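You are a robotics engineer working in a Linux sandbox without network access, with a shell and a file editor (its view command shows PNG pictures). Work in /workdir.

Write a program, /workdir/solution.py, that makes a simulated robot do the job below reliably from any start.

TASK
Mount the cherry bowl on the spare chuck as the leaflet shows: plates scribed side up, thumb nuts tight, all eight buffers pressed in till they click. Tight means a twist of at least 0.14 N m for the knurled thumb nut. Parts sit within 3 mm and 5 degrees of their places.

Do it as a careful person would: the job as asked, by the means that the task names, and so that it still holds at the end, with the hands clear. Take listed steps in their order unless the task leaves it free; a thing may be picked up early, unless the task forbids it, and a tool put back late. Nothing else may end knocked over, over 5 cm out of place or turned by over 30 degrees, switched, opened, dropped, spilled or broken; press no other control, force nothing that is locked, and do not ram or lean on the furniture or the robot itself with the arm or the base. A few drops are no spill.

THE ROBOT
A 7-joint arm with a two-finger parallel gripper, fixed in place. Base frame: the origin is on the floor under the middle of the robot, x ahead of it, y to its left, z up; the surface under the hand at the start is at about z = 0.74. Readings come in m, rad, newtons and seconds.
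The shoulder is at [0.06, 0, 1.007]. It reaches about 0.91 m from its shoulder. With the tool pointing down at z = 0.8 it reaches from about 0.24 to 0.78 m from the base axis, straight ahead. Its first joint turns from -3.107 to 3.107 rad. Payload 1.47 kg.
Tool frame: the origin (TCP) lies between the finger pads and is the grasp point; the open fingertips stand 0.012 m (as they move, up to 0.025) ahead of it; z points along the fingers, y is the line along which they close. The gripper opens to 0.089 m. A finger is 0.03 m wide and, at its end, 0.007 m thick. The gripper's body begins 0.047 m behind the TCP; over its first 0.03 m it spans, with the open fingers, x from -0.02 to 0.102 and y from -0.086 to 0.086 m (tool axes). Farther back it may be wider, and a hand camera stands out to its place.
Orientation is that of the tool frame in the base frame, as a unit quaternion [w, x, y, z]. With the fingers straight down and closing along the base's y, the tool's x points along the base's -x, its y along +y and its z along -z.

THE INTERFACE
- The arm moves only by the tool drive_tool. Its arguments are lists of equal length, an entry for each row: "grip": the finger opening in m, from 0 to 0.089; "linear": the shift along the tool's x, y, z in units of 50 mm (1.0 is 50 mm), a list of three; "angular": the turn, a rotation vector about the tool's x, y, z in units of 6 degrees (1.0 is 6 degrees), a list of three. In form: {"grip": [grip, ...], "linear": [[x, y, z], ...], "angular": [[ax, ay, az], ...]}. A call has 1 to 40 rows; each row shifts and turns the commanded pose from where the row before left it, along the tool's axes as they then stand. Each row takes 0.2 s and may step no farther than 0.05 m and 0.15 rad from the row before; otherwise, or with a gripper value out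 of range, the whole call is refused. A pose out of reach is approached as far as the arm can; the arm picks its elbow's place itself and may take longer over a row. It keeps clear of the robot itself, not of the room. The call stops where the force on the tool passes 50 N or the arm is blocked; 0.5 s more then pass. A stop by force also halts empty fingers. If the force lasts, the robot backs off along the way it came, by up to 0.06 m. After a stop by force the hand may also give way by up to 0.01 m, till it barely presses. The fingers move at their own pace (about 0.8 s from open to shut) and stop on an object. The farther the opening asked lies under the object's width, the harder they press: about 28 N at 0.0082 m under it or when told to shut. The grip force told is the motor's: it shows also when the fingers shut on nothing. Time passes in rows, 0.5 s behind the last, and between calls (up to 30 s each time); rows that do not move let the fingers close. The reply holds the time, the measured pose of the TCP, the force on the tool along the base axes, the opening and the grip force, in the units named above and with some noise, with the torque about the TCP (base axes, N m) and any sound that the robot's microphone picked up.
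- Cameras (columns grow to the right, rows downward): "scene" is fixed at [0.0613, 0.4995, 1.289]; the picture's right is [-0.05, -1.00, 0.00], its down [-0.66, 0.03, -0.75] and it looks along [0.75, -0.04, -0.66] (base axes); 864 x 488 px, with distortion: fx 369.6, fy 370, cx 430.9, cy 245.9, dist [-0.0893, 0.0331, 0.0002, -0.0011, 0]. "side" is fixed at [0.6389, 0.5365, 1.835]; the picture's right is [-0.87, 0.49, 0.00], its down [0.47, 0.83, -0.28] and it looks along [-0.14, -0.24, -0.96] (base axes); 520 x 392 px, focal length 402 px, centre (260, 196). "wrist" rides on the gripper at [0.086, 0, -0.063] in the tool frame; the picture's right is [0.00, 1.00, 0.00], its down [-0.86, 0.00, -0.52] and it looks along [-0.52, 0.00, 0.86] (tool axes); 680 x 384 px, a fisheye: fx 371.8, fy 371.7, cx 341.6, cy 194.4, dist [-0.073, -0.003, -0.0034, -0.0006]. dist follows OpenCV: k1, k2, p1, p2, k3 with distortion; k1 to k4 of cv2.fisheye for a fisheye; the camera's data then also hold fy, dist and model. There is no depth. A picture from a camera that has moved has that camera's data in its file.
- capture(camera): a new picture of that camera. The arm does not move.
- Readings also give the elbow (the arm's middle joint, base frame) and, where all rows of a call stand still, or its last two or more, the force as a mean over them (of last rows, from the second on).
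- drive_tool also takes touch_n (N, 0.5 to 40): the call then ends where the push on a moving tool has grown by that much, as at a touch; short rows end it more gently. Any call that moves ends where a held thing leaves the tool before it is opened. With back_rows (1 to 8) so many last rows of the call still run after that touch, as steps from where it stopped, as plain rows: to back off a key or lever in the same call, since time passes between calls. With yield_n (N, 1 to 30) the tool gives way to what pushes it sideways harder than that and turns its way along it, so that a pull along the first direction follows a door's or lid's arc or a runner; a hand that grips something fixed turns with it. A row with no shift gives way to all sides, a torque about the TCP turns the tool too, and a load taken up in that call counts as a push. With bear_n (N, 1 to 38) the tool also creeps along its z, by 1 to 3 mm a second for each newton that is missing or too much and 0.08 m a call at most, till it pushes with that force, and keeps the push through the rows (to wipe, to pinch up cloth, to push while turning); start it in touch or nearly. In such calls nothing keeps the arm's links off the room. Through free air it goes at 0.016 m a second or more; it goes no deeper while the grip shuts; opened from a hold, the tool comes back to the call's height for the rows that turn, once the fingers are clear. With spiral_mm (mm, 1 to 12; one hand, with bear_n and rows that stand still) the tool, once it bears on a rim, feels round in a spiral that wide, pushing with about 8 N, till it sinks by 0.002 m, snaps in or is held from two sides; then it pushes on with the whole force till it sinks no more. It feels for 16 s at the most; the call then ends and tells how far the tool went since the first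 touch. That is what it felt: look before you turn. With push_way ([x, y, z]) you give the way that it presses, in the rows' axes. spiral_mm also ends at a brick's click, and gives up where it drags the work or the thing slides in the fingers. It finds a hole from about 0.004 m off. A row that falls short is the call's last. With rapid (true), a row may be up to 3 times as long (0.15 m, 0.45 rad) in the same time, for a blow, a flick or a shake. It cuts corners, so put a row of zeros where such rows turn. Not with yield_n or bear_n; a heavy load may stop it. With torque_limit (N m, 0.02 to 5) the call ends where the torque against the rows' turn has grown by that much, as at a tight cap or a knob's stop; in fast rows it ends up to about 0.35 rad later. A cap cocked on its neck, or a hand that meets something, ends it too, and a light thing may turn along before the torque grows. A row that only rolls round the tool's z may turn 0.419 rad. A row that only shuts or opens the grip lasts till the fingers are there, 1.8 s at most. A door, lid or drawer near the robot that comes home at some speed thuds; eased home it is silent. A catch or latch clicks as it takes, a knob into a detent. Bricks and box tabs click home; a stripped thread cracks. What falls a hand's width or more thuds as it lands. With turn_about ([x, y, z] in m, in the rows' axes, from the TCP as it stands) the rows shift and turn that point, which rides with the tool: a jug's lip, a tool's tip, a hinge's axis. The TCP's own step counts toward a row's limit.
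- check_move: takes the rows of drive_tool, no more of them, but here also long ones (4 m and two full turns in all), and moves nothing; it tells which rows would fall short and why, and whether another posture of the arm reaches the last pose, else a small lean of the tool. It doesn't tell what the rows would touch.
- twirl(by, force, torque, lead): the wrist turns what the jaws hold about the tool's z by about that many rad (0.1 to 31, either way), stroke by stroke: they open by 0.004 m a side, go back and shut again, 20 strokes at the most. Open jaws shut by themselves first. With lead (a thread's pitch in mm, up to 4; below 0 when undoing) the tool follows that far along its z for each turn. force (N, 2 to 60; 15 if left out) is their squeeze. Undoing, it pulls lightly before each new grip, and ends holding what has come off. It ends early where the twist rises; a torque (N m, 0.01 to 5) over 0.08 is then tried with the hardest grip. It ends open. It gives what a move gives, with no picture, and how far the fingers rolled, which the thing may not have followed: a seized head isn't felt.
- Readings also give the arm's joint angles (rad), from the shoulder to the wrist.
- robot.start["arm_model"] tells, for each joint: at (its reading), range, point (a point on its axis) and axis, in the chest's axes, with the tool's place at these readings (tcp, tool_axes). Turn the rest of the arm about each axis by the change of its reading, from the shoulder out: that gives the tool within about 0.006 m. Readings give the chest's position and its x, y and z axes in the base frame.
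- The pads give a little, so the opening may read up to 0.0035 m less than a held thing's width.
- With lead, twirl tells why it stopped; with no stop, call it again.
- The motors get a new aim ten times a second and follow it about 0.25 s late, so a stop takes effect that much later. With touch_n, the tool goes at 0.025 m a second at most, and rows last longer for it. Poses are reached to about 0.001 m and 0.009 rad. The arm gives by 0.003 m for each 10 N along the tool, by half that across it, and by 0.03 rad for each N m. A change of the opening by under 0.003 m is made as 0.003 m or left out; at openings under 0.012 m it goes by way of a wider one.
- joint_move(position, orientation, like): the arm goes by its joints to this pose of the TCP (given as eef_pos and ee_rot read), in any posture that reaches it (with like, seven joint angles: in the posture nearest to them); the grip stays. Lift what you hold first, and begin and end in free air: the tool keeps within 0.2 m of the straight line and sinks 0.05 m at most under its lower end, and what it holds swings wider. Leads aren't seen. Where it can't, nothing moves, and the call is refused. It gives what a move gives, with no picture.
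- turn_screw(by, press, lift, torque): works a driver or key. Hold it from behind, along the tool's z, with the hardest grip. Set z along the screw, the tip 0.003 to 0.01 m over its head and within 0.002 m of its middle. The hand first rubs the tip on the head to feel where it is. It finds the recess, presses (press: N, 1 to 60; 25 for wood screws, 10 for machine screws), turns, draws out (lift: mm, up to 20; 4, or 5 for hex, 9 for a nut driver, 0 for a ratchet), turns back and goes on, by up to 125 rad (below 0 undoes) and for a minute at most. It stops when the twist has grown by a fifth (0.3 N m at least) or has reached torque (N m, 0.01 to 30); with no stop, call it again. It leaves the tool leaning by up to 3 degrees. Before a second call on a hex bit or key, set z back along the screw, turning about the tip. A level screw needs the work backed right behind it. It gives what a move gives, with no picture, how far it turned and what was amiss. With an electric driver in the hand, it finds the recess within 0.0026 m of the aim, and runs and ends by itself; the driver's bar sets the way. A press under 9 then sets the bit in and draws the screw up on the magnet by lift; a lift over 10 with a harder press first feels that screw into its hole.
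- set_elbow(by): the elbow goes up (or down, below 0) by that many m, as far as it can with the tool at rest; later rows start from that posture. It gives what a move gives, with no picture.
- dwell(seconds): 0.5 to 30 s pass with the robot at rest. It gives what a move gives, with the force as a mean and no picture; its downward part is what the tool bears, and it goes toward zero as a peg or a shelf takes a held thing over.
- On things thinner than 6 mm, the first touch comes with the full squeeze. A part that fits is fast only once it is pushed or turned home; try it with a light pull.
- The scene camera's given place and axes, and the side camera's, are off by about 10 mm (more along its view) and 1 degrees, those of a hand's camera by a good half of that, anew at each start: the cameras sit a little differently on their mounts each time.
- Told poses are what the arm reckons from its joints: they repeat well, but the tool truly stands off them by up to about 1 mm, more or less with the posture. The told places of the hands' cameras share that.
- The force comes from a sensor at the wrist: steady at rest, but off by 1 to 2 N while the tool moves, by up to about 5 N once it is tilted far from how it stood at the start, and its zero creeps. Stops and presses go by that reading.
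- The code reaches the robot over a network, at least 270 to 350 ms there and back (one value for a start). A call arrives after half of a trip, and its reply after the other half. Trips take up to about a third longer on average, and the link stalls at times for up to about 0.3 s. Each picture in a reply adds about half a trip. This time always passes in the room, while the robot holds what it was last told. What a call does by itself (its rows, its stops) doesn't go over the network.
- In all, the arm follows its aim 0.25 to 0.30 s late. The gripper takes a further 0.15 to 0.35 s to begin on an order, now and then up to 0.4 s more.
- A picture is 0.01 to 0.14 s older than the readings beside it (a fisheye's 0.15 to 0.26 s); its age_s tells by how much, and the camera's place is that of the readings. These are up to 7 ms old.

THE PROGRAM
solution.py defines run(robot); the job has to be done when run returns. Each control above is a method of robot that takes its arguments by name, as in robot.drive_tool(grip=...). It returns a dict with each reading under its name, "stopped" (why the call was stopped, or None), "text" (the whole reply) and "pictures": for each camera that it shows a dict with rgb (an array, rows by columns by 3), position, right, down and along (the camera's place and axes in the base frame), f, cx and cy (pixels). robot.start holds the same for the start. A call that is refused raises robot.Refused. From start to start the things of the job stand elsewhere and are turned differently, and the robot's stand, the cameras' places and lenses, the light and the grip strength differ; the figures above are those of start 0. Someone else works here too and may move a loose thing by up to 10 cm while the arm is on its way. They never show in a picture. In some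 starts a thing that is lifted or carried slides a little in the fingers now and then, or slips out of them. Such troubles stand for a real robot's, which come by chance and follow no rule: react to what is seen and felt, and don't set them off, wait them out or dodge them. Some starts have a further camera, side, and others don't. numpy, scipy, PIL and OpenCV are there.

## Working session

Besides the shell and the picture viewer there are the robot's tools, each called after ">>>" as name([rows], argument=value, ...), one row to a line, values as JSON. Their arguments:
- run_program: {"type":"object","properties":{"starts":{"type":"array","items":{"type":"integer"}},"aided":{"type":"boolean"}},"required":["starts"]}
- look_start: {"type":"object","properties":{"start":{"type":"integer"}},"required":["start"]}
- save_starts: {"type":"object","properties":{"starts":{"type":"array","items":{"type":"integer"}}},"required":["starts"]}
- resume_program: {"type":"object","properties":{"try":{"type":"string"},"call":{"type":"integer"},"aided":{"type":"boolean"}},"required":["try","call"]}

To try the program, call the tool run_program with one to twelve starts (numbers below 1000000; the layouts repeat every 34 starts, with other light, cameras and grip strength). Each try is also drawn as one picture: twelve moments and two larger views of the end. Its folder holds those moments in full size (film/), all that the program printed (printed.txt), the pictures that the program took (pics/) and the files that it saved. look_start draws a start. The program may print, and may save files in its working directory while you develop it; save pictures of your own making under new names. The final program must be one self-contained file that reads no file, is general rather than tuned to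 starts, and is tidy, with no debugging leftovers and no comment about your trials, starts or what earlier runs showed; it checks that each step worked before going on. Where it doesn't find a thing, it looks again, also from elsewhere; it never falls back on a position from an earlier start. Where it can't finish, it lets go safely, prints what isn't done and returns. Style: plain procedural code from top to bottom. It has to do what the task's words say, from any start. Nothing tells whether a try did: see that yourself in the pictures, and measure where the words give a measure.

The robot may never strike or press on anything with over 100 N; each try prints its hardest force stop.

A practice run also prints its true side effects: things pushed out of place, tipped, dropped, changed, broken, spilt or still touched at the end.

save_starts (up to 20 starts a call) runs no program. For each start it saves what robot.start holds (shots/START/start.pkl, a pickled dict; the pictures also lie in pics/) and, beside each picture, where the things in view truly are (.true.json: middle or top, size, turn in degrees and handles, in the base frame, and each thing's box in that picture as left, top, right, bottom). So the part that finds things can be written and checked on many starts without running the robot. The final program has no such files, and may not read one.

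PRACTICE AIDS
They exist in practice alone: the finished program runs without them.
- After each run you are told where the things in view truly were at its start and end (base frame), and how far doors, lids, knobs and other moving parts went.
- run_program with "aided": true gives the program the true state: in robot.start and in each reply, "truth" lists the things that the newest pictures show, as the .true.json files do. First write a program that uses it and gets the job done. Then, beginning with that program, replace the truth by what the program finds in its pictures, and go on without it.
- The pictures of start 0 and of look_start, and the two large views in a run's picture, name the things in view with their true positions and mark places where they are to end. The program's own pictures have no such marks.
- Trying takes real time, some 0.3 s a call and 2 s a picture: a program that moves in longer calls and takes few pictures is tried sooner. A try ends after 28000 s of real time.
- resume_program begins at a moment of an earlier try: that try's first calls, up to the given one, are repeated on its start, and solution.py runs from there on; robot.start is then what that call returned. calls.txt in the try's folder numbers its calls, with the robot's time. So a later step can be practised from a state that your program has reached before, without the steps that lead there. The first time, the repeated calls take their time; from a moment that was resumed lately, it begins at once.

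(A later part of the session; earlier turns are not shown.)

View /workdir/tmp/m.png

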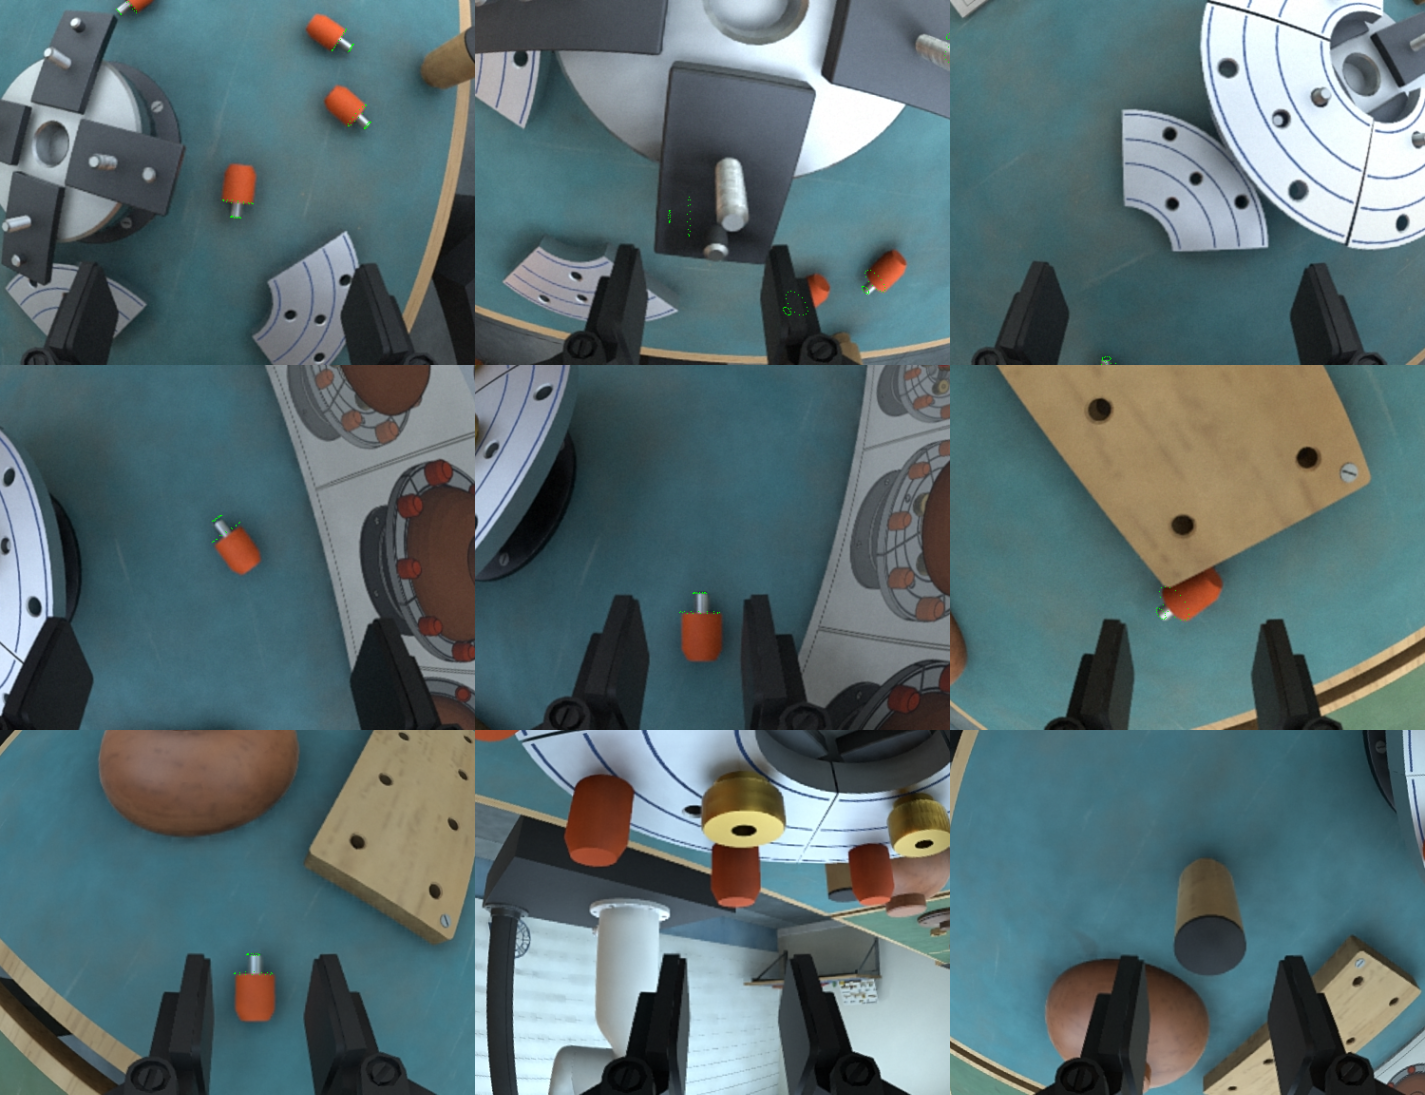

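```bash
cd /workdir && ls && wc -l parts/* && cat parts/90_job.py
```

```text
L
LL
S
build.sh
dev
parts
pics
runs
shots
solution.py
start0
tmp
tools.py
   91 parts/10_base.py
   54 parts/15_parts.py
   48 parts/20_arm.py
   98 parts/25_clear.py
   81 parts/30_cam.py
  147 parts/35_fit.py
  188 parts/40_move.py
  138 parts/50_find.py
  139 parts/55_locate.py
  265 parts/60_survey.py
  155 parts/70_grasp.py
  241 parts/80_handle.py
  141 parts/90_job.py
 1786 total


# ---------------------------------------------------------------- the job

def recover(robot):
    """After a setback: what the hand still holds is put down on the bench, what it has lost is given up for
    lost, and the hand draws back."""
    thing = state["held"]
    if thing and holding():
        rise(robot, 0.02)
        unwind(robot)
        set_down(robot)
        return
    if thing:
        state["held"], thing["T"] = None, tool() @ thing["in_hand"]
        forget(thing)
    draw_back(robot)


def in_the_way(thing):
    """Whether a loose part lies on the chuck, or so near it that the plates would shut it in."""
    limit = {"nut": 0.125, "buffer": 0.13, "plug": 0.14, "bowl": 0.16, "plate": 0.135}[thing["kind"]]
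    return apart(middle_of(thing), every("chuck")[0]["T"][:3, 3]) < limit and thing["troubles"] < 4


def next_part(kind):
    """The part to deal with next while those of a kind are being seated, or None."""
    chuck = every("chuck")[0]["T"][:3, 3]
    parts = [thing for thing in loose(*COUNTS) if thing["kind"] == kind or (kind == "plate" and in_the_way(thing))]
    return min(parts, default=None,
               key=lambda one: (one["troubles"] // 2, one["kind"] == kind, one["sure"] and ready(one),
                                not feasible(one, useful_pinches(one)), apart(middle_of(one), chuck)))


def move_aside(robot, thing):
    """Lays a part on a free piece of the bench. If it cannot be pinched, drags it or moves its nearest neighbour."""
    options = feasible(thing, rough_pinches(thing))
    if not options:
        others = [other for other in loose(*COUNTS) if other is not thing and apart(middle_of(other), middle_of(thing)) < 0.13]
        if (thing["kind"] == "plate" or thing["troubles"] > 1 or not others) and drag(robot, thing):
            return
        thing = min(others, default=None, key=lambda other: distances(middle_of(thing)[None], solids(other))[0])
        LOG("NO WAY", thing and thing["kind"])
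        if thing is None or not inspect(robot, thing):
            return
        options = feasible(thing, rough_pinches(thing))
    fresh = [option for option in options if all(np.abs(option["tool"] - old)[:3].max() > 0.2 for old in thing["tried"])]
    if options:
        grasp = (fresh or options)[0]
        thing["tried"].append(grasp["tool"])
        pick(robot, thing, grasp)
        set_down(robot)
        thing["tried"].pop()


def advance(robot, kind, seat, attempt):
    """Takes one step toward having all parts of a kind seated."""
    if state["lost"] or not loose(kind):
        search(robot, 1.2 * (attempt % 3 - 1))
    thing = next_part(kind)
    if thing is None or not inspect(robot, thing):
        return
    thing["troubles"] += 1
    grasp = useful_grasp(thing) if thing["kind"] == kind else None
    LOG("PART", thing["kind"], middle_of(thing), thing["lean"], "direct" if grasp else "aside")
    if grasp is None:
        move_aside(robot, thing)
        return
    pick(robot, thing, grasp)
    place = seating(thing, thing["in_hand"], grasp["opening"]) if ready(thing) else None
    if place:
        seat(robot, thing, *place)
    else:
        set_down(robot)


def seat_all(robot, kind, seat):
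    """Works till all parts of a kind are seated and fast, recovering from setbacks."""
    upset, empty_handed = False, 0
    for attempt in range(14 + 5 * COUNTS[kind]):
        try:
            if upset:
                recover(robot)
            upset = False
            CHECK(kind)
            slack = [buffer for buffer in every("buffer") if buffer["slack"]]
            if slack:
                press_in(robot, slack[0])
            elif free_seats(kind):
                advance(robot, kind, seat, attempt)
            else:
                return
        except Setback as setback:
            LOG("SETBACK", setback)
            upset = True
        empty_handed = 0 if len(every(kind)) >= COUNTS[kind] or loose(kind) else empty_handed + 1
        if empty_handed > 4:
            raise Failed("a %s was not found" % kind)
    raise Failed("not all %ss could be seated" % kind)


def get_to_know(robot):
    view = find_chuck(robot, begin(robot))
    find_leaflet(robot)
    calibrate([view] + look_round_chuck(robot))
    survey(robot)
    state["lost"] = None
    search(robot, 0)
    LOG("counts", {k: len(every(k)) for k in COUNTS})


def let_go(robot):
    """Puts down what the hand still holds, on free bench or else straight below, and takes the hand clear."""
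    with suppress(Setback, robot.Refused):
        if state["held"]:
            recover(robot)
    with suppress(Setback, robot.Refused):
        if state["held"]:
            drive(robot, [moved(tool(), -lowest(tool(), hand_points(OPEN)) * UP)], step=0.004, touch_n=2)
            release(robot, tool() @ state["held"]["in_hand"])
    state["held"] = None
    rise(robot, 0.06)


def run(robot):
    try:
        get_to_know(robot)
        seat_all(robot, "plate", seat_plate)
        seat_all(robot, "nut", seat_nut)
        seat_all(robot, "buffer", seat_buffer)
        seat_all(robot, "plug", seat_plug)
        seat_all(robot, "bowl", seat_bowl)
        print("The bowl is mounted.")
    except Exception as trouble:
        LOG(_tb.format_exc())
        print("Stopped: %s." % trouble)
        for kind, count in COUNTS.items():
            done = sum(thing["seat"] is not None and not thing["slack"] for thing in every(kind))
            if done < count:
                print("Not done: %s, %d of %d." % (kind, count - done, count))
    let_go(robot)
```

```bash
cd /workdir && cat parts/80_handle.py
```

```text
# ---------------------------------------------------------------- taking and putting

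def push_down(robot, force, rows=8, **options):
    """Bears straight down with a force for a moment."""
    return drive(robot, [], rest=rows, bear_n=force, push_way=(-tool()[2, :3]).tolist(), **options)


def above(goal):
    return tool()[2, 3] - goal[2, 3]


def pick(robot, thing, grasp):
    """Takes a part up; one that lies ready after a last look at it from close by."""
    kind, goal = thing["kind"], grasp["tool"]
    travel(robot, moved(goal, 0.04 * grasp["back"]), grasp["opening"])
    thing["sure"] = False
    if ready(thing):
        found, score = fit_resting(snap(robot), kind, thing["T"], (8, 4, 2))
        shift = apart(middle_of({**thing, "T": found}), middle_of(thing))
        LOG("hover", kind, shift * 1000, score)
        if score < 0.3 or shift > 4 * MM:
            raise Setback("the %s is not where it was" % kind)
        goal, thing["T"] = found @ inverse(thing["T"]) @ goal, found
    if drive(robot, [goal], touch_n=4) and miss(goal) > 3 * MM:
        raise Setback("the fingers met something on their way to the %s" % kind)
    drive(robot, [], 0, rest=1)
    drive(robot, [], rest=2)
    if not holding() or not WIDTHS[kind] - 0.009 < state["now"]["finger_gap"] < grasp["width"] + 0.004:
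        drive(robot, [], grasp["opening"], rest=1)
        raise Setback("the fingers did not shut on the %s" % kind)
    thing.update(in_hand=inverse(tool()) @ thing["T"], grasp=grasp)
    thing["in_hand"][1, 3] = (inverse(goal) @ thing["T"])[1, 3]
    state["held"] = thing
    out = moved(tool(), way_out(thing))
    if drive(robot, [out, moved(out, 0.02 * UP)], step=0.008, touch_n=20):
        release(robot, thing["T"])
        raise Setback("the %s did not come free" % kind)


def release(robot, T, seat=None, back=0.045 * UP):
    """Opens the fingers and draws the hand back, leaving the held part at T."""
    thing, state["held"] = state["held"], None
    thing.update(T=T, seat=seat, range=np.inf)
    drive(robot, [], thing["grasp"]["opening"], rest=1)
    drive(robot, [moved(tool(), back)], step=0.015)


def set_down(robot):
    """Lowers the held part till it touches a free piece of the bench, or, if there is none, what is under it."""
    thing = state["held"]
    goal = resting_pose(thing)
    if goal is None:
        goal = moved(tool(), -lowest(tool(), hand_points(thing["grasp"]["width"])) * UP)
    else:
        travel(robot, moved(goal, 0.018 * UP))
    drive(robot, [moved(goal, -0.004 * UP)], step=0.003, touch_n=2)
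    thing["sure"] = ready(thing)
    if thing["kind"] == "plate":
        thing["grasp"]["opening"] = max(thing["grasp"]["opening"], OPEN * (thing["lean"] == 180))
    release(robot, tool() @ thing["in_hand"], back=-0.06 * tool()[:3, 2])


def drag(robot, thing):
    """Draws a part that cannot be pinched toward the robot and free room, under the shut fingertips.
    Returns whether there was a way to."""
    middle, others, shell = middle_of(thing), obstacles(thing), outline_points(thing["kind"])
    length, leads = (0.06, (0.25, 0)) if thing["kind"] == "plate" else (0.024, (-0.15, 0))
    top, options = middle * [1, 1, 0] + apply(thing["T"], shell)[:, 2].max() * UP, []
    for turn in np.arange(-100, 101, 20) * DEG:
        shift = -length * way(bearing(middle) + turn)
        room = clearance(np.array([moved(thing["T"], k * shift / 3) for k in range(4)]), shell, others)
        if room[1:].min() > min(room[0], 0.003):
            options += [(abs(turn) + abs(side) + tilt + choice - 100 * min(room[-1], 0.03),
                         pinch(top + lead * shift, bearing(middle) + side, tilt, 0), shift)
                        for side, tilt, _ in grid([-25, 0, 25], [20, 35, 45, 55], [0]) * DEG
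                        for choice, lead in enumerate(leads)]
    if not options:
        return False
    paths = [[T, moved(T, 0.03 * UP), moved(T, shift)] for _, T, shift in options]
    costs = [cost for cost, _, _ in options] + rate(paths, hand_points(0), 0.001, others)
    if costs.min() == np.inf:
        return False
    _, start, shift = options[costs.argmin()]
    LOG("NOTE drag", thing["kind"], shift, start[:3, 2], costs.min())
    travel(robot, moved(start, 0.025 * UP), 0)
    thing["sure"] = False
    if not drive(robot, [moved(start, -0.006 * UP)], step=0.003, touch_n=2) or above(start) > 0.004:
        raise Setback("the fingertips did not find the %s" % thing["kind"])
    push_down(robot, 5, 4)
    drive(robot, [moved(tool(), shift)], step=0.004, rest=0, bear_n=5, push_way=(-tool()[2, :3]).tolist())
    rise(robot, 0.04)
    thing["T"] = moved(thing["T"], shift)
    return True


# ---------------------------------------------------------------- seating the parts

def fit_at_heights(robot, kind, T, spread, heights, frame=np.eye(4)):
    """Pose and score of a part near T, in a new picture, trying it at several heights above that."""
    view = snap(robot)
    fits = [fit_part(view, kind, moved(T, height * UP), spread, (9, 5, 3, 2), frame) for height in heights]
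    return max(fits, key=lambda one: one[1] - 20 * np.linalg.norm((one[0] - T)[:3, 3]))


def check_grip(robot):
    """Looks at the held plate or nut, which may have slid down in the fingers, and corrects its pose in the hand."""
    thing = state["held"]
    kind, T = thing["kind"], tool() @ thing["in_hand"]
    spread = (0.003, 0.001, 0.002, 0.01, 0.04, 0.06) if kind == "plate" else (0.0005, 0, 0.002, 0, 0, 0)
    found, score = fit_at_heights(robot, kind, T, spread, (0, -0.003, -0.006), tool())
    LOG("grip", kind, (inverse(tool()) @ found - thing["in_hand"])[:3, 3] * 1000, turn_of(inverse(T) @ found) / DEG, score)
    if score > 0.45:
        thing["in_hand"] = inverse(tool()) @ found


def insert(robot, T, start, depth):
    """Lowers the held part toward its pose T, from a start height, till it is no more than depth above it.
    Returns the tool's pose at which it would be home."""
    thing = state["held"]
    travel(robot, moved(T @ inverse(thing["in_hand"]), start * UP))
    for _ in range(2):
        if thing["kind"] in ("plate", "nut"):
            check_grip(robot)
        goal = T @ inverse(thing["in_hand"])
        drive(robot, [moved(goal, (start - 0.002) * UP)], rest=3)
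        drive(robot, [moved(goal, -0.003 * UP)], step=0.003, touch_n=4)
        LOG("touch", (tool() - goal)[:3, 3] * 1000)
        push_down(robot, 5, yield_n=1.5)
        LOG("bear", (tool() - goal)[:3, 3] * 1000)
        if above(goal) > depth:
            push_down(robot, 8, 5, spiral_mm=4)
            LOG("spiral", (tool() - goal)[:3, 3] * 1000)
        if above(goal) <= depth:
            return goal
        rise(robot, start - above(goal) + 0.002)
    raise Setback("the %s would not go in" % thing["kind"])


def check_seated(robot, thing, spread, heights=(0,)):
    """Looks whether a part is on its seat, and returns how far it is above it. If it is not, it counts as loose again."""
    kind, T = thing["kind"], thing["T"]
    found, score = fit_at_heights(robot, kind, T, spread, heights)
    LOG("seated", kind, (found - T)[:3, 3] * 1000, turn_of(inverse(T) @ found) / DEG, score)
    if score < 0.35 or apart(found[:3, 3], T[:3, 3]) > 3.5 * MM or np.linalg.norm(turn_of(inverse(T) @ found)) > 12 * DEG:
        unseat(thing)
    return found[2, 3] - T[2, 3]


def unseat(thing):
    thing.update(seat=None, slack=False, lean=None, sure=False)
    raise Setback("the %s is not on its seat" % thing["kind"])


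def seat_plate(robot, thing, k, T):
    insert(robot, T, 0.03, 0.0025)
    release(robot, T, k)
    if check_seated(robot, thing, (0.001, 0.001, 0.002, 0.02, 0.02, 0.02)) > 3.5 * MM:
        unseat(thing)


def run_down(robot, goal):
    """Turns the nut between the fingers till the twist rises to the torque for tight. Returns whether it did."""
    for _ in range(5):
        state["now"] = robot.twirl(by=24, force=15, torque=NUT_TORQUE, lead=NUT_PITCH)
        if state["now"]["stopped"] or above(goal) < -4 * MM:
            break
    LOG("nut", (tool() - goal)[:3, 3] * 1000)
    return "rose to the torque" in state["now"]["text"]


def seat_nut(robot, thing, k, T):
    goal = insert(robot, T, 0.018, 0.0074)
    state["held"] = None
    thing.update(T=T, seat=k, slack=True)
    for _ in range(4):
        tight = run_down(robot, goal)
        drive(robot, [], thing["grasp"]["opening"], rest=1)
        rise(robot, 0.04 - above(goal))
        height = check_seated(robot, thing, (0.0005, 0.0005, 0.002, 0, 0, 0), (0, 0.0035, 0.007))
        if tight and height < 2.5 * MM:
            thing["slack"] = False
            return
        LOG("NOTE nut again", tight, height)
        drive(robot, [moved(tool(), (height - above(goal)) * UP)], touch_n=4)
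        if tight:
            state["now"] = robot.twirl(by=-3, force=40, lead=-NUT_PITCH)
    raise Failed("a thumb nut did not run down tight")


def seat_buffer(robot, thing, k, T):
    clicks = state["clicks"]
    insert(robot, T, 0.018, 0.0055)
    release(robot, T, k)
    thing.update(slack=state["clicks"] == clicks, troubles=0)
    check_seated(robot, thing, (0.001, 0.001, 0.004, 0.1, 0.1, 0))


def press_in(robot, buffer):
    """Presses on a buffer's top with the shut fingertips, harder and harder, till it clicks."""
    buffer["troubles"] += 1
    if buffer["troubles"] > 3:
        raise Failed("a buffer did not click in")
    options = [pinch(apply(buffer["T"], (0, 0, 0.022)), yaw, 0, 0) for yaw in np.arange(0, 360, 15) * DEG]
    goal = options[rate([[option] for option in options], hand_points(0), 0.002, obstacles(buffer)).argmin()]
    travel(robot, moved(goal, 0.016 * UP), 0)
    clicks = state["clicks"]
    drive(robot, [moved(goal, -0.003 * UP)], step=0.003, touch_n=3)
    LOG("top", (tool() - goal)[:3, 3] * 1000)
    for force in (15, 26, 38):
        if state["clicks"] == clicks:
            push_down(robot, force)
            LOG("press", force, (tool() - goal)[:3, 3] * 1000, state["clicks"] - clicks)
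    if state["clicks"] == clicks:
        drive(robot, [moved(tool(), -0.005 * UP)], step=0.0005, touch_n=9)
        LOG("NOTE press more", (tool() - goal)[:3, 3] * 1000, state["clicks"] - clicks)
    buffer["slack"] = state["clicks"] == clicks
    rise(robot, 0.045)
    check_seated(robot, buffer, (0.0003, 0.0003, 0.004, 0, 0, 0))


def seat_plug(robot, thing, k, T):
    insert(robot, T, 0.028, 0.003)
    push_down(robot, 15, yield_n=2)
    push_down(robot, 1, 4, yield_n=1)
    release(robot, T, k)
    view = snap(robot)
    pad = colours(view, project(view, apply(T, rings([(0.004, 0.07), (0.011, 0.07)], 12))))["dark"].mean()
    LOG("pad", pad)
    if pad < 0.6:
        unseat(thing)


def seat_bowl(robot, thing, k, T):
    insert(robot, T, 0.045, 0.003)
    push_down(robot, 15, yield_n=2)
    push_down(robot, 1, 4, yield_n=1)
    release(robot, T, k)
    if check_seated(robot, thing, (0.002, 0.002, 0.004, 0, 0, 0)) > 5 * MM:
        unseat(thing)
```

```bash
cd /workdir && cat parts/10_base.py parts/15_parts.py parts/20_arm.py parts/25_clear.py
```

```text
"""Mounts the cherry bowl on the spare chuck: plates, thumb nuts, buffers, plug, bowl."""
from contextlib import suppress

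import cv2
import numpy as np
from scipy.optimize import least_squares
from scipy.spatial.transform import Rotation

MM = 0.001
DEG = np.pi / 180
UP = np.array([0.0, 0.0, 1.0])
BENCH = 0.74
OPEN = 0.089

state = {}


class Failed(Exception):
    """A step cannot be done."""


class Setback(Exception):
    """Something went amiss that another try may put right."""


# ---------------------------------------------------------------- poses

def pose(place=(0, 0, 0), turn=(0, 0, 0)):
    T = np.eye(4)
    T[:3, :3] = Rotation.from_rotvec(turn).as_matrix()
    T[:3, 3] = place
    return T


def flat(x, y, z, yaw=0.0):
    return pose((x, y, z), (0, 0, yaw))


def hand(place, yaw, tilt=0.0):
    """Tool pose with the camera's side toward yaw; a tilt above 0 lifts that side."""
    return flat(*place, yaw) @ pose(turn=(0, -tilt, 0)) @ pose(turn=(np.pi, 0, 0))


def moved(T, shift):
    T = T.copy()
    T[:3, 3] += shift
    return T


def apply(T, points):
    """Points given in the frame T, or in each of many frames, in the frame that T is given in."""
    return np.asarray(points) @ T[..., :3, :3].swapaxes(-1, -2) + (T[:3, 3] if T.ndim == 2 else T[:, None, :3, 3])


def inverse(T):
    return np.linalg.inv(T)


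def turn_of(T):
    return Rotation.from_matrix(T[:3, :3]).as_rotvec()


def yaw_of(T):
    return np.arctan2(T[1, 0], T[0, 0])


def way(yaw):
    return np.array([np.cos(yaw), np.sin(yaw), 0.0])


def wrap(angle, period=2 * np.pi):
    return (angle + period / 2) % period - period / 2


def apart(a, b):
    return float(np.hypot(a[0] - b[0], a[1] - b[1]))


def between(A, B, share):
    T = A @ pose(turn=share * turn_of(inverse(A) @ B))
    T[:3, 3] = A[:3, 3] + share * (B[:3, 3] - A[:3, 3])
    return T


def grid(xs, ys, zs):
    return np.stack(np.meshgrid(xs, ys, zs), -1).reshape(-1, 3).astype(float)


def rings(profile, count):
    """Points on circles round the z axis, given by their radii and heights."""
    return np.array([r * way(a) + z * UP for r, z in profile for a in np.arange(count) * 2 * np.pi / count])


# ---------------------------------------------------------------- the parts' measures
# Frames, z up as mounted. Chuck: on its axis, level with the jaws' tops. Plate: under the middle of
# its arcs, x toward the outer arc. Buffer: at its shoulder. Leaflet: at its foot, x toward its back.
# The others: under their middles.

JAW_HEIGHT = 0.066
PLATE_INNER, PLATE_OUTER, PLATE_THICK = 0.028, 0.084, 0.012
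STUD_RADIUS, DOWEL_RADIUS, BUFFER_RADIUS = 0.04, 0.06, 0.074
STUD_HEIGHT, PIN_LENGTH, BORE_FLOOR = 0.021, 0.009, -0.022
NUT_PITCH, NUT_TORQUE = 1.0, 0.22
LEAFLET_LEAN, LEAFLET_HALF, LEAFLET_LENGTH = 32 * DEG, 0.217, 0.3
RACK_SIZE = (0.045, 0.095, 0.018)
COUNTS = {"plate": 4, "nut": 4, "buffer": 8, "plug": 1, "bowl": 1}
SIZES = {"plate": 0.035, "nut": 0.015, "buffer": 0.012, "plug": 0.02, "bowl": 0.06}
WIDTHS = {"plate": 0.0604, "nut": 0.022, "buffer": 0.018, "plug": 0.028, "bowl": 0.044}
COLOURS = {"plate": "pale", "nut": "brass", "buffer": "orange", "plug": "wood", "bowl": "cherry"}
TINTS = {"plate": (0.3, 0), "nut": (0.2, -0.7), "buffer": (1.3, -0.4), "plug": (0.5, -0.33), "bowl": (0.75, -0.3)}
LOOKALIKES = {"plate": ("chuck",), "nut": ("plug",), "buffer": ("bowl",), "plug": ("rack", "nut", "bowl"), "bowl": ()}
LEAST_SCORE = {"plate": 0.55, "nut": 0.48, "buffer": 0.45, "plug": 0.42, "bowl": 0.35}

# Degrees between a part's axis and the vertical when it lies ready to be taken to its seat.
READY = {"plate": 0, "nut": 0, "buffer": 90, "plug": 0, "bowl": 0}
FLIP = pose((0, 0, PLATE_THICK), (np.pi, 0, 0))

# Radius and height of the rings that make up each round part's outside.
PROFILES = {
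    "nut": [(0.008, 0), (0.0108, 0.0055), (0.0108, 0.014)],
    "buffer": [(0.009, 0), (0.009, 0.017), (0.0065, 0.022)],
    "plug": [(0.009, 0), (0.014, 0.0145), (0.014, 0.0697)],
    "bowl": [(0.064, 0)] + [(0.064 * np.cos(a), 0.0025 + 0.0495 * np.sin(a)) for a in np.arange(0, 71, 10) * DEG],
}


def drum(radius, low, high, at=(0, 0)):
    return "drum", pose((at[0], at[1], (low + high) / 2)), (radius, radius, (high - low) / 2)


SOLIDS = {
    "plate": [("sector", *drum(PLATE_OUTER, 0, PLATE_THICK)[1:])],
    "nut": [drum(0.011, 0.004, 0.014), drum(0.008, 0, 0.004)],
    "buffer": [drum(0.009, 0, 0.022), drum(0.003, -PIN_LENGTH, 0)],
    "plug": [drum(0.014, 0.014, 0.07), drum(0.01, 0, 0.014)],
    "bowl": [drum(0.064, 0, 0.024), drum(0.057, 0, 0.035), drum(0.047, 0, 0.043), drum(0.036, 0, 0.047),
             drum(0.022, 0, 0.058)],
    "chuck": [drum(0.06, -JAW_HEIGHT, -0.057), drum(0.048, -JAW_HEIGHT, -0.006),
              ("box", pose((0, 0, -0.003)), (0.07, 0.016, 0.003)), ("box", pose((0, 0, -0.003)), (0.016, 0.07, 0.003))]
             + [drum(0.003, 0, STUD_HEIGHT, STUD_RADIUS * way(k * np.pi / 2)) for k in range(4)],
    "rack": [("box", pose((0, 0, 0.009)), (RACK_SIZE[0], RACK_SIZE[1], 0.009))],
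    "leaflet": [("box", pose(turn=(0, LEAFLET_LEAN, 0)) @ pose((0.08, 0, LEAFLET_LENGTH / 2)),
                 (0.082, LEAFLET_HALF + 0.002, LEAFLET_LENGTH / 2 + 0.003))],
    "column": [drum(0.09, 0, 0.34)],
}


# ---------------------------------------------------------------- the arm's kinematics

def arm_frames(q):
    """Joint points, joint axes and tool poses for rows of joint angles."""
    model = state["model"]
    R = np.tile(np.eye(3), (len(q), 1, 1))
    t = np.tile(model["chest"], (len(q), 1))
    points, axes = [], []
    for k in range(7):
        points.append(R @ model["point"][k] + t)
        axes.append(R @ model["axis"][k])
        R = R @ Rotation.from_rotvec(np.outer(q[:, k] - model["at"][k], model["axis"][k])).as_matrix()
        t = points[k] - R @ model["point"][k]
    T = np.tile(np.eye(4), (len(q), 1, 1))
    T[:, :3, :3] = R @ model["tool_axes"].T
    T[:, :3, 3] = R @ model["tcp"] + t
    return np.stack(points, 1), np.stack(axes, 1), T


def bearing(place):
    shoulder = state["model"]["point"][0]
    return np.arctan2(place[..., 1] - shoulder[1], place[..., 0] - shoulder[0])


def postures(goals):
    """Elbow-up joint angles for tool poses, and how much room the joints have there (below 0: none)."""
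    goals = np.asarray(goals)
    q = np.tile([0.0, 0.3, 0.0, 1.8, 0.0, 1.1, 0.0], (len(goals), 1))
    q[:, 0] = bearing(goals[:, :3, 3])
    weight = np.array([1, 1, 0.3, 1, 1, 1, 0])
    for _ in range(40):
        points, axes, T = arm_frames(q)
        z, z_goal = T[:, :3, 2], goals[:, :3, 2]
        miss = np.hstack([goals[:, :3, 3] - T[:, :3, 3], 0.3 * (z_goal - z)])
        J = np.concatenate([np.cross(axes, T[:, None, :3, 3] - points), 0.3 * np.cross(axes, z[:, None])], 2)
        J = J * weight[:, None]
        pull = np.linalg.solve(J.transpose(0, 2, 1) @ J + 2e-4 * np.eye(6), miss[..., None])
        step = (J @ pull)[..., 0] * weight
        q += step / np.maximum(1, np.abs(step).max(1, keepdims=True) / 0.25)
        q[:, 3] = np.minimum(q[:, 3], 3.1)
    x_goal = goals[:, :3, 0]
    q[:, 6] = np.arctan2((x_goal * T[:, :3, 1]).sum(1), (x_goal * T[:, :3, 0]).sum(1))
    stretch = np.linalg.norm(points[:, 5] - points[:, 1], axis=1)
    room = np.min([2.9 - np.abs(q[:, 6]), 2.2 - np.abs(q[:, 4]), 3.0 - q[:, 3], q[:, 5] - 0.12,
                   2.6 - q[:, 5], 10 * (0.6465 - stretch)], 0)
    return q, np.where(np.linalg.norm(miss, axis=1) < 1 * MM, room, -1.0)


# ---------------------------------------------------------------- clearance

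def solids(thing):
    """A thing's simple solids: shape, pose and half sizes."""
    return [(shape, thing["T"] @ T, half) for shape, T, half in SOLIDS[thing["kind"]]]


def obstacles(*ignored):
    """The solids of all things but the held one and the ignored ones."""
    return [solid for thing in state["things"] if not among(thing, (state["held"], *ignored)) for solid in solids(thing)]


def distances(points, obstacle_list, filled=True):
    """Signed distance from each point to the nearest solid, 0.1 m at the most. With filled, the room under
    a level solid counts as taken, so that the way up from a free point is free too."""
    nearest = np.full(len(points), 0.1)
    squares = (points ** 2).sum(1)
    for shape, T, half in obstacle_list:
        middle = T[:3, 3]
        near = np.flatnonzero(squares - 2 * points @ middle + middle @ middle < (np.linalg.norm(half) + 0.1) ** 2)
        local = (points[near] - middle) @ T[:3, :3]
        over = np.abs(local) - half
        if filled and T[2, 2] > 0.99:
            over[:, 2] = local[:, 2] - half[2]
        if shape != "box":
            radius = np.hypot(local[:, 0], local[:, 1])
            over[:, 0], over[:, 1] = radius - half[0], -1
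            if shape == "sector":
                over[:, 1] = np.maximum(PLATE_INNER - radius, (np.abs(local[:, 1]) - local[:, 0]) / np.sqrt(2))
        away = np.linalg.norm(np.maximum(over, 0), axis=1) + np.minimum(over.max(1), 0)
        nearest[near] = np.minimum(nearest[near], away)
    return nearest


def finger_points(gap):
    tip, inner = tip_reach(gap), gap / 2
    swing_out = np.arcsin((inner - 0.009) / 0.055) + 28.4 * DEG
    elbow = np.array([0.035 + 0.056 * np.sin(swing_out), 0.056 * np.cos(swing_out) - 0.091])
    linkage = np.vstack([np.linspace([inner + 0.026, tip - 0.05], elbow, 5), np.linspace(elbow, [0.045, -0.095], 4)[1:3]])
    across = np.linspace(-0.016, 0.016, 7)
    one = np.vstack([grid(across, inner + np.array([0, 0.007]), tip - np.array([0, 0.005, 0.01, 0.02, 0.03, 0.04])),
                     grid([-0.009, 0, 0.009], [inner + 0.014], tip - np.array([0.012, 0.024, 0.034])),
                     grid(across[::2], [inner + 0.018], [tip - 0.043]),
                     [(x, y, z) for x in (-0.008, 0.008) for y, z in linkage]])
    return np.vstack([one, one * [1, -1, 1]])


def body_points():
    palm = [grid(np.linspace(-x, x, 4), np.linspace(-y, y, 7), [z])
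            for x, y, z in ((0.022, 0.048, -0.047), (0.026, 0.051, -0.067), (0.031, 0.051, -0.09),
                            (0.035, 0.048, -0.115), (0.038, 0.043, -0.14))]
    camera = [grid([x], [-0.02, 0, 0.02], [z]) for x, z in ((0.096, -0.056), (0.076, -0.068), (0.104, -0.07),
              (0.112, -0.085), (0.09, -0.1), (0.07, -0.105), (0.055, -0.115))]
    wrist = rings([(0.044, -0.165), (0.047, -0.2), (0.056, -0.235), (0.056, -0.27)], 10)
    return np.vstack(palm + camera + [grid([-0.056, -0.043], [-0.02, 0, 0.02], [-0.078, -0.1, -0.12]), wrist])


def hand_points(gap, load=True):
    """Points on the hand and, with load, on what it holds, in the tool frame."""
    points = [finger_points(gap), body_points()]
    if load and state["held"]:
        points.append(apply(state["held"]["in_hand"], outline_points(state["held"]["kind"])))
    return np.vstack(points)


def outline_points(kind):
    """Points on the upper and lower edges of a part's solids, in its own frame."""
    points = []
    for shape, T, half in SOLIDS[kind]:
        angles = np.linspace(-45, 45, 13) * DEG if shape == "sector" else np.arange(16) * np.pi / 8
        for radius in (PLATE_INNER, 0.055, half[0]) if shape == "sector" else half[:1]:
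            points += [T[:3, 3] + radius * way(a) + z * UP for a in angles for z in (-half[2], half[2])]
    return np.array(points)


def arm_clearance(q, obstacle_list):
    """Least distance from the forearm to the bench and the solids, for rows of joint angles."""
    points, axes, _ = arm_frames(q)
    balls = np.stack([points[:, 5] - d * axes[:, 4] for d in (0, 0.05, 0.1, 0.15)], 1)
    room = np.minimum(distances(balls.reshape(-1, 3), obstacle_list).reshape(len(q), -1), balls[..., 2] - BENCH)
    return (room - [0.065, 0.055, 0.05, 0.05]).min(1)


def clearance(poses, points, obstacle_list, filled=True):
    """Least distance from the points to the solids, for each pose of the points' frame."""
    return distances(apply(poses, points).reshape(-1, 3), obstacle_list, filled).reshape(len(poses), -1).min(1)


def lowest(T, points):
    """Height above the bench of the lowest of the points, for a pose of their frame or for each of many."""
    return apply(T, points)[..., 2].min(-1) - BENCH


def lifted(T, height, points):
    """The pose raised till none of its points is under this height above the bench."""
    return moved(T, max(0, height - lowest(T, points)) * UP)
```

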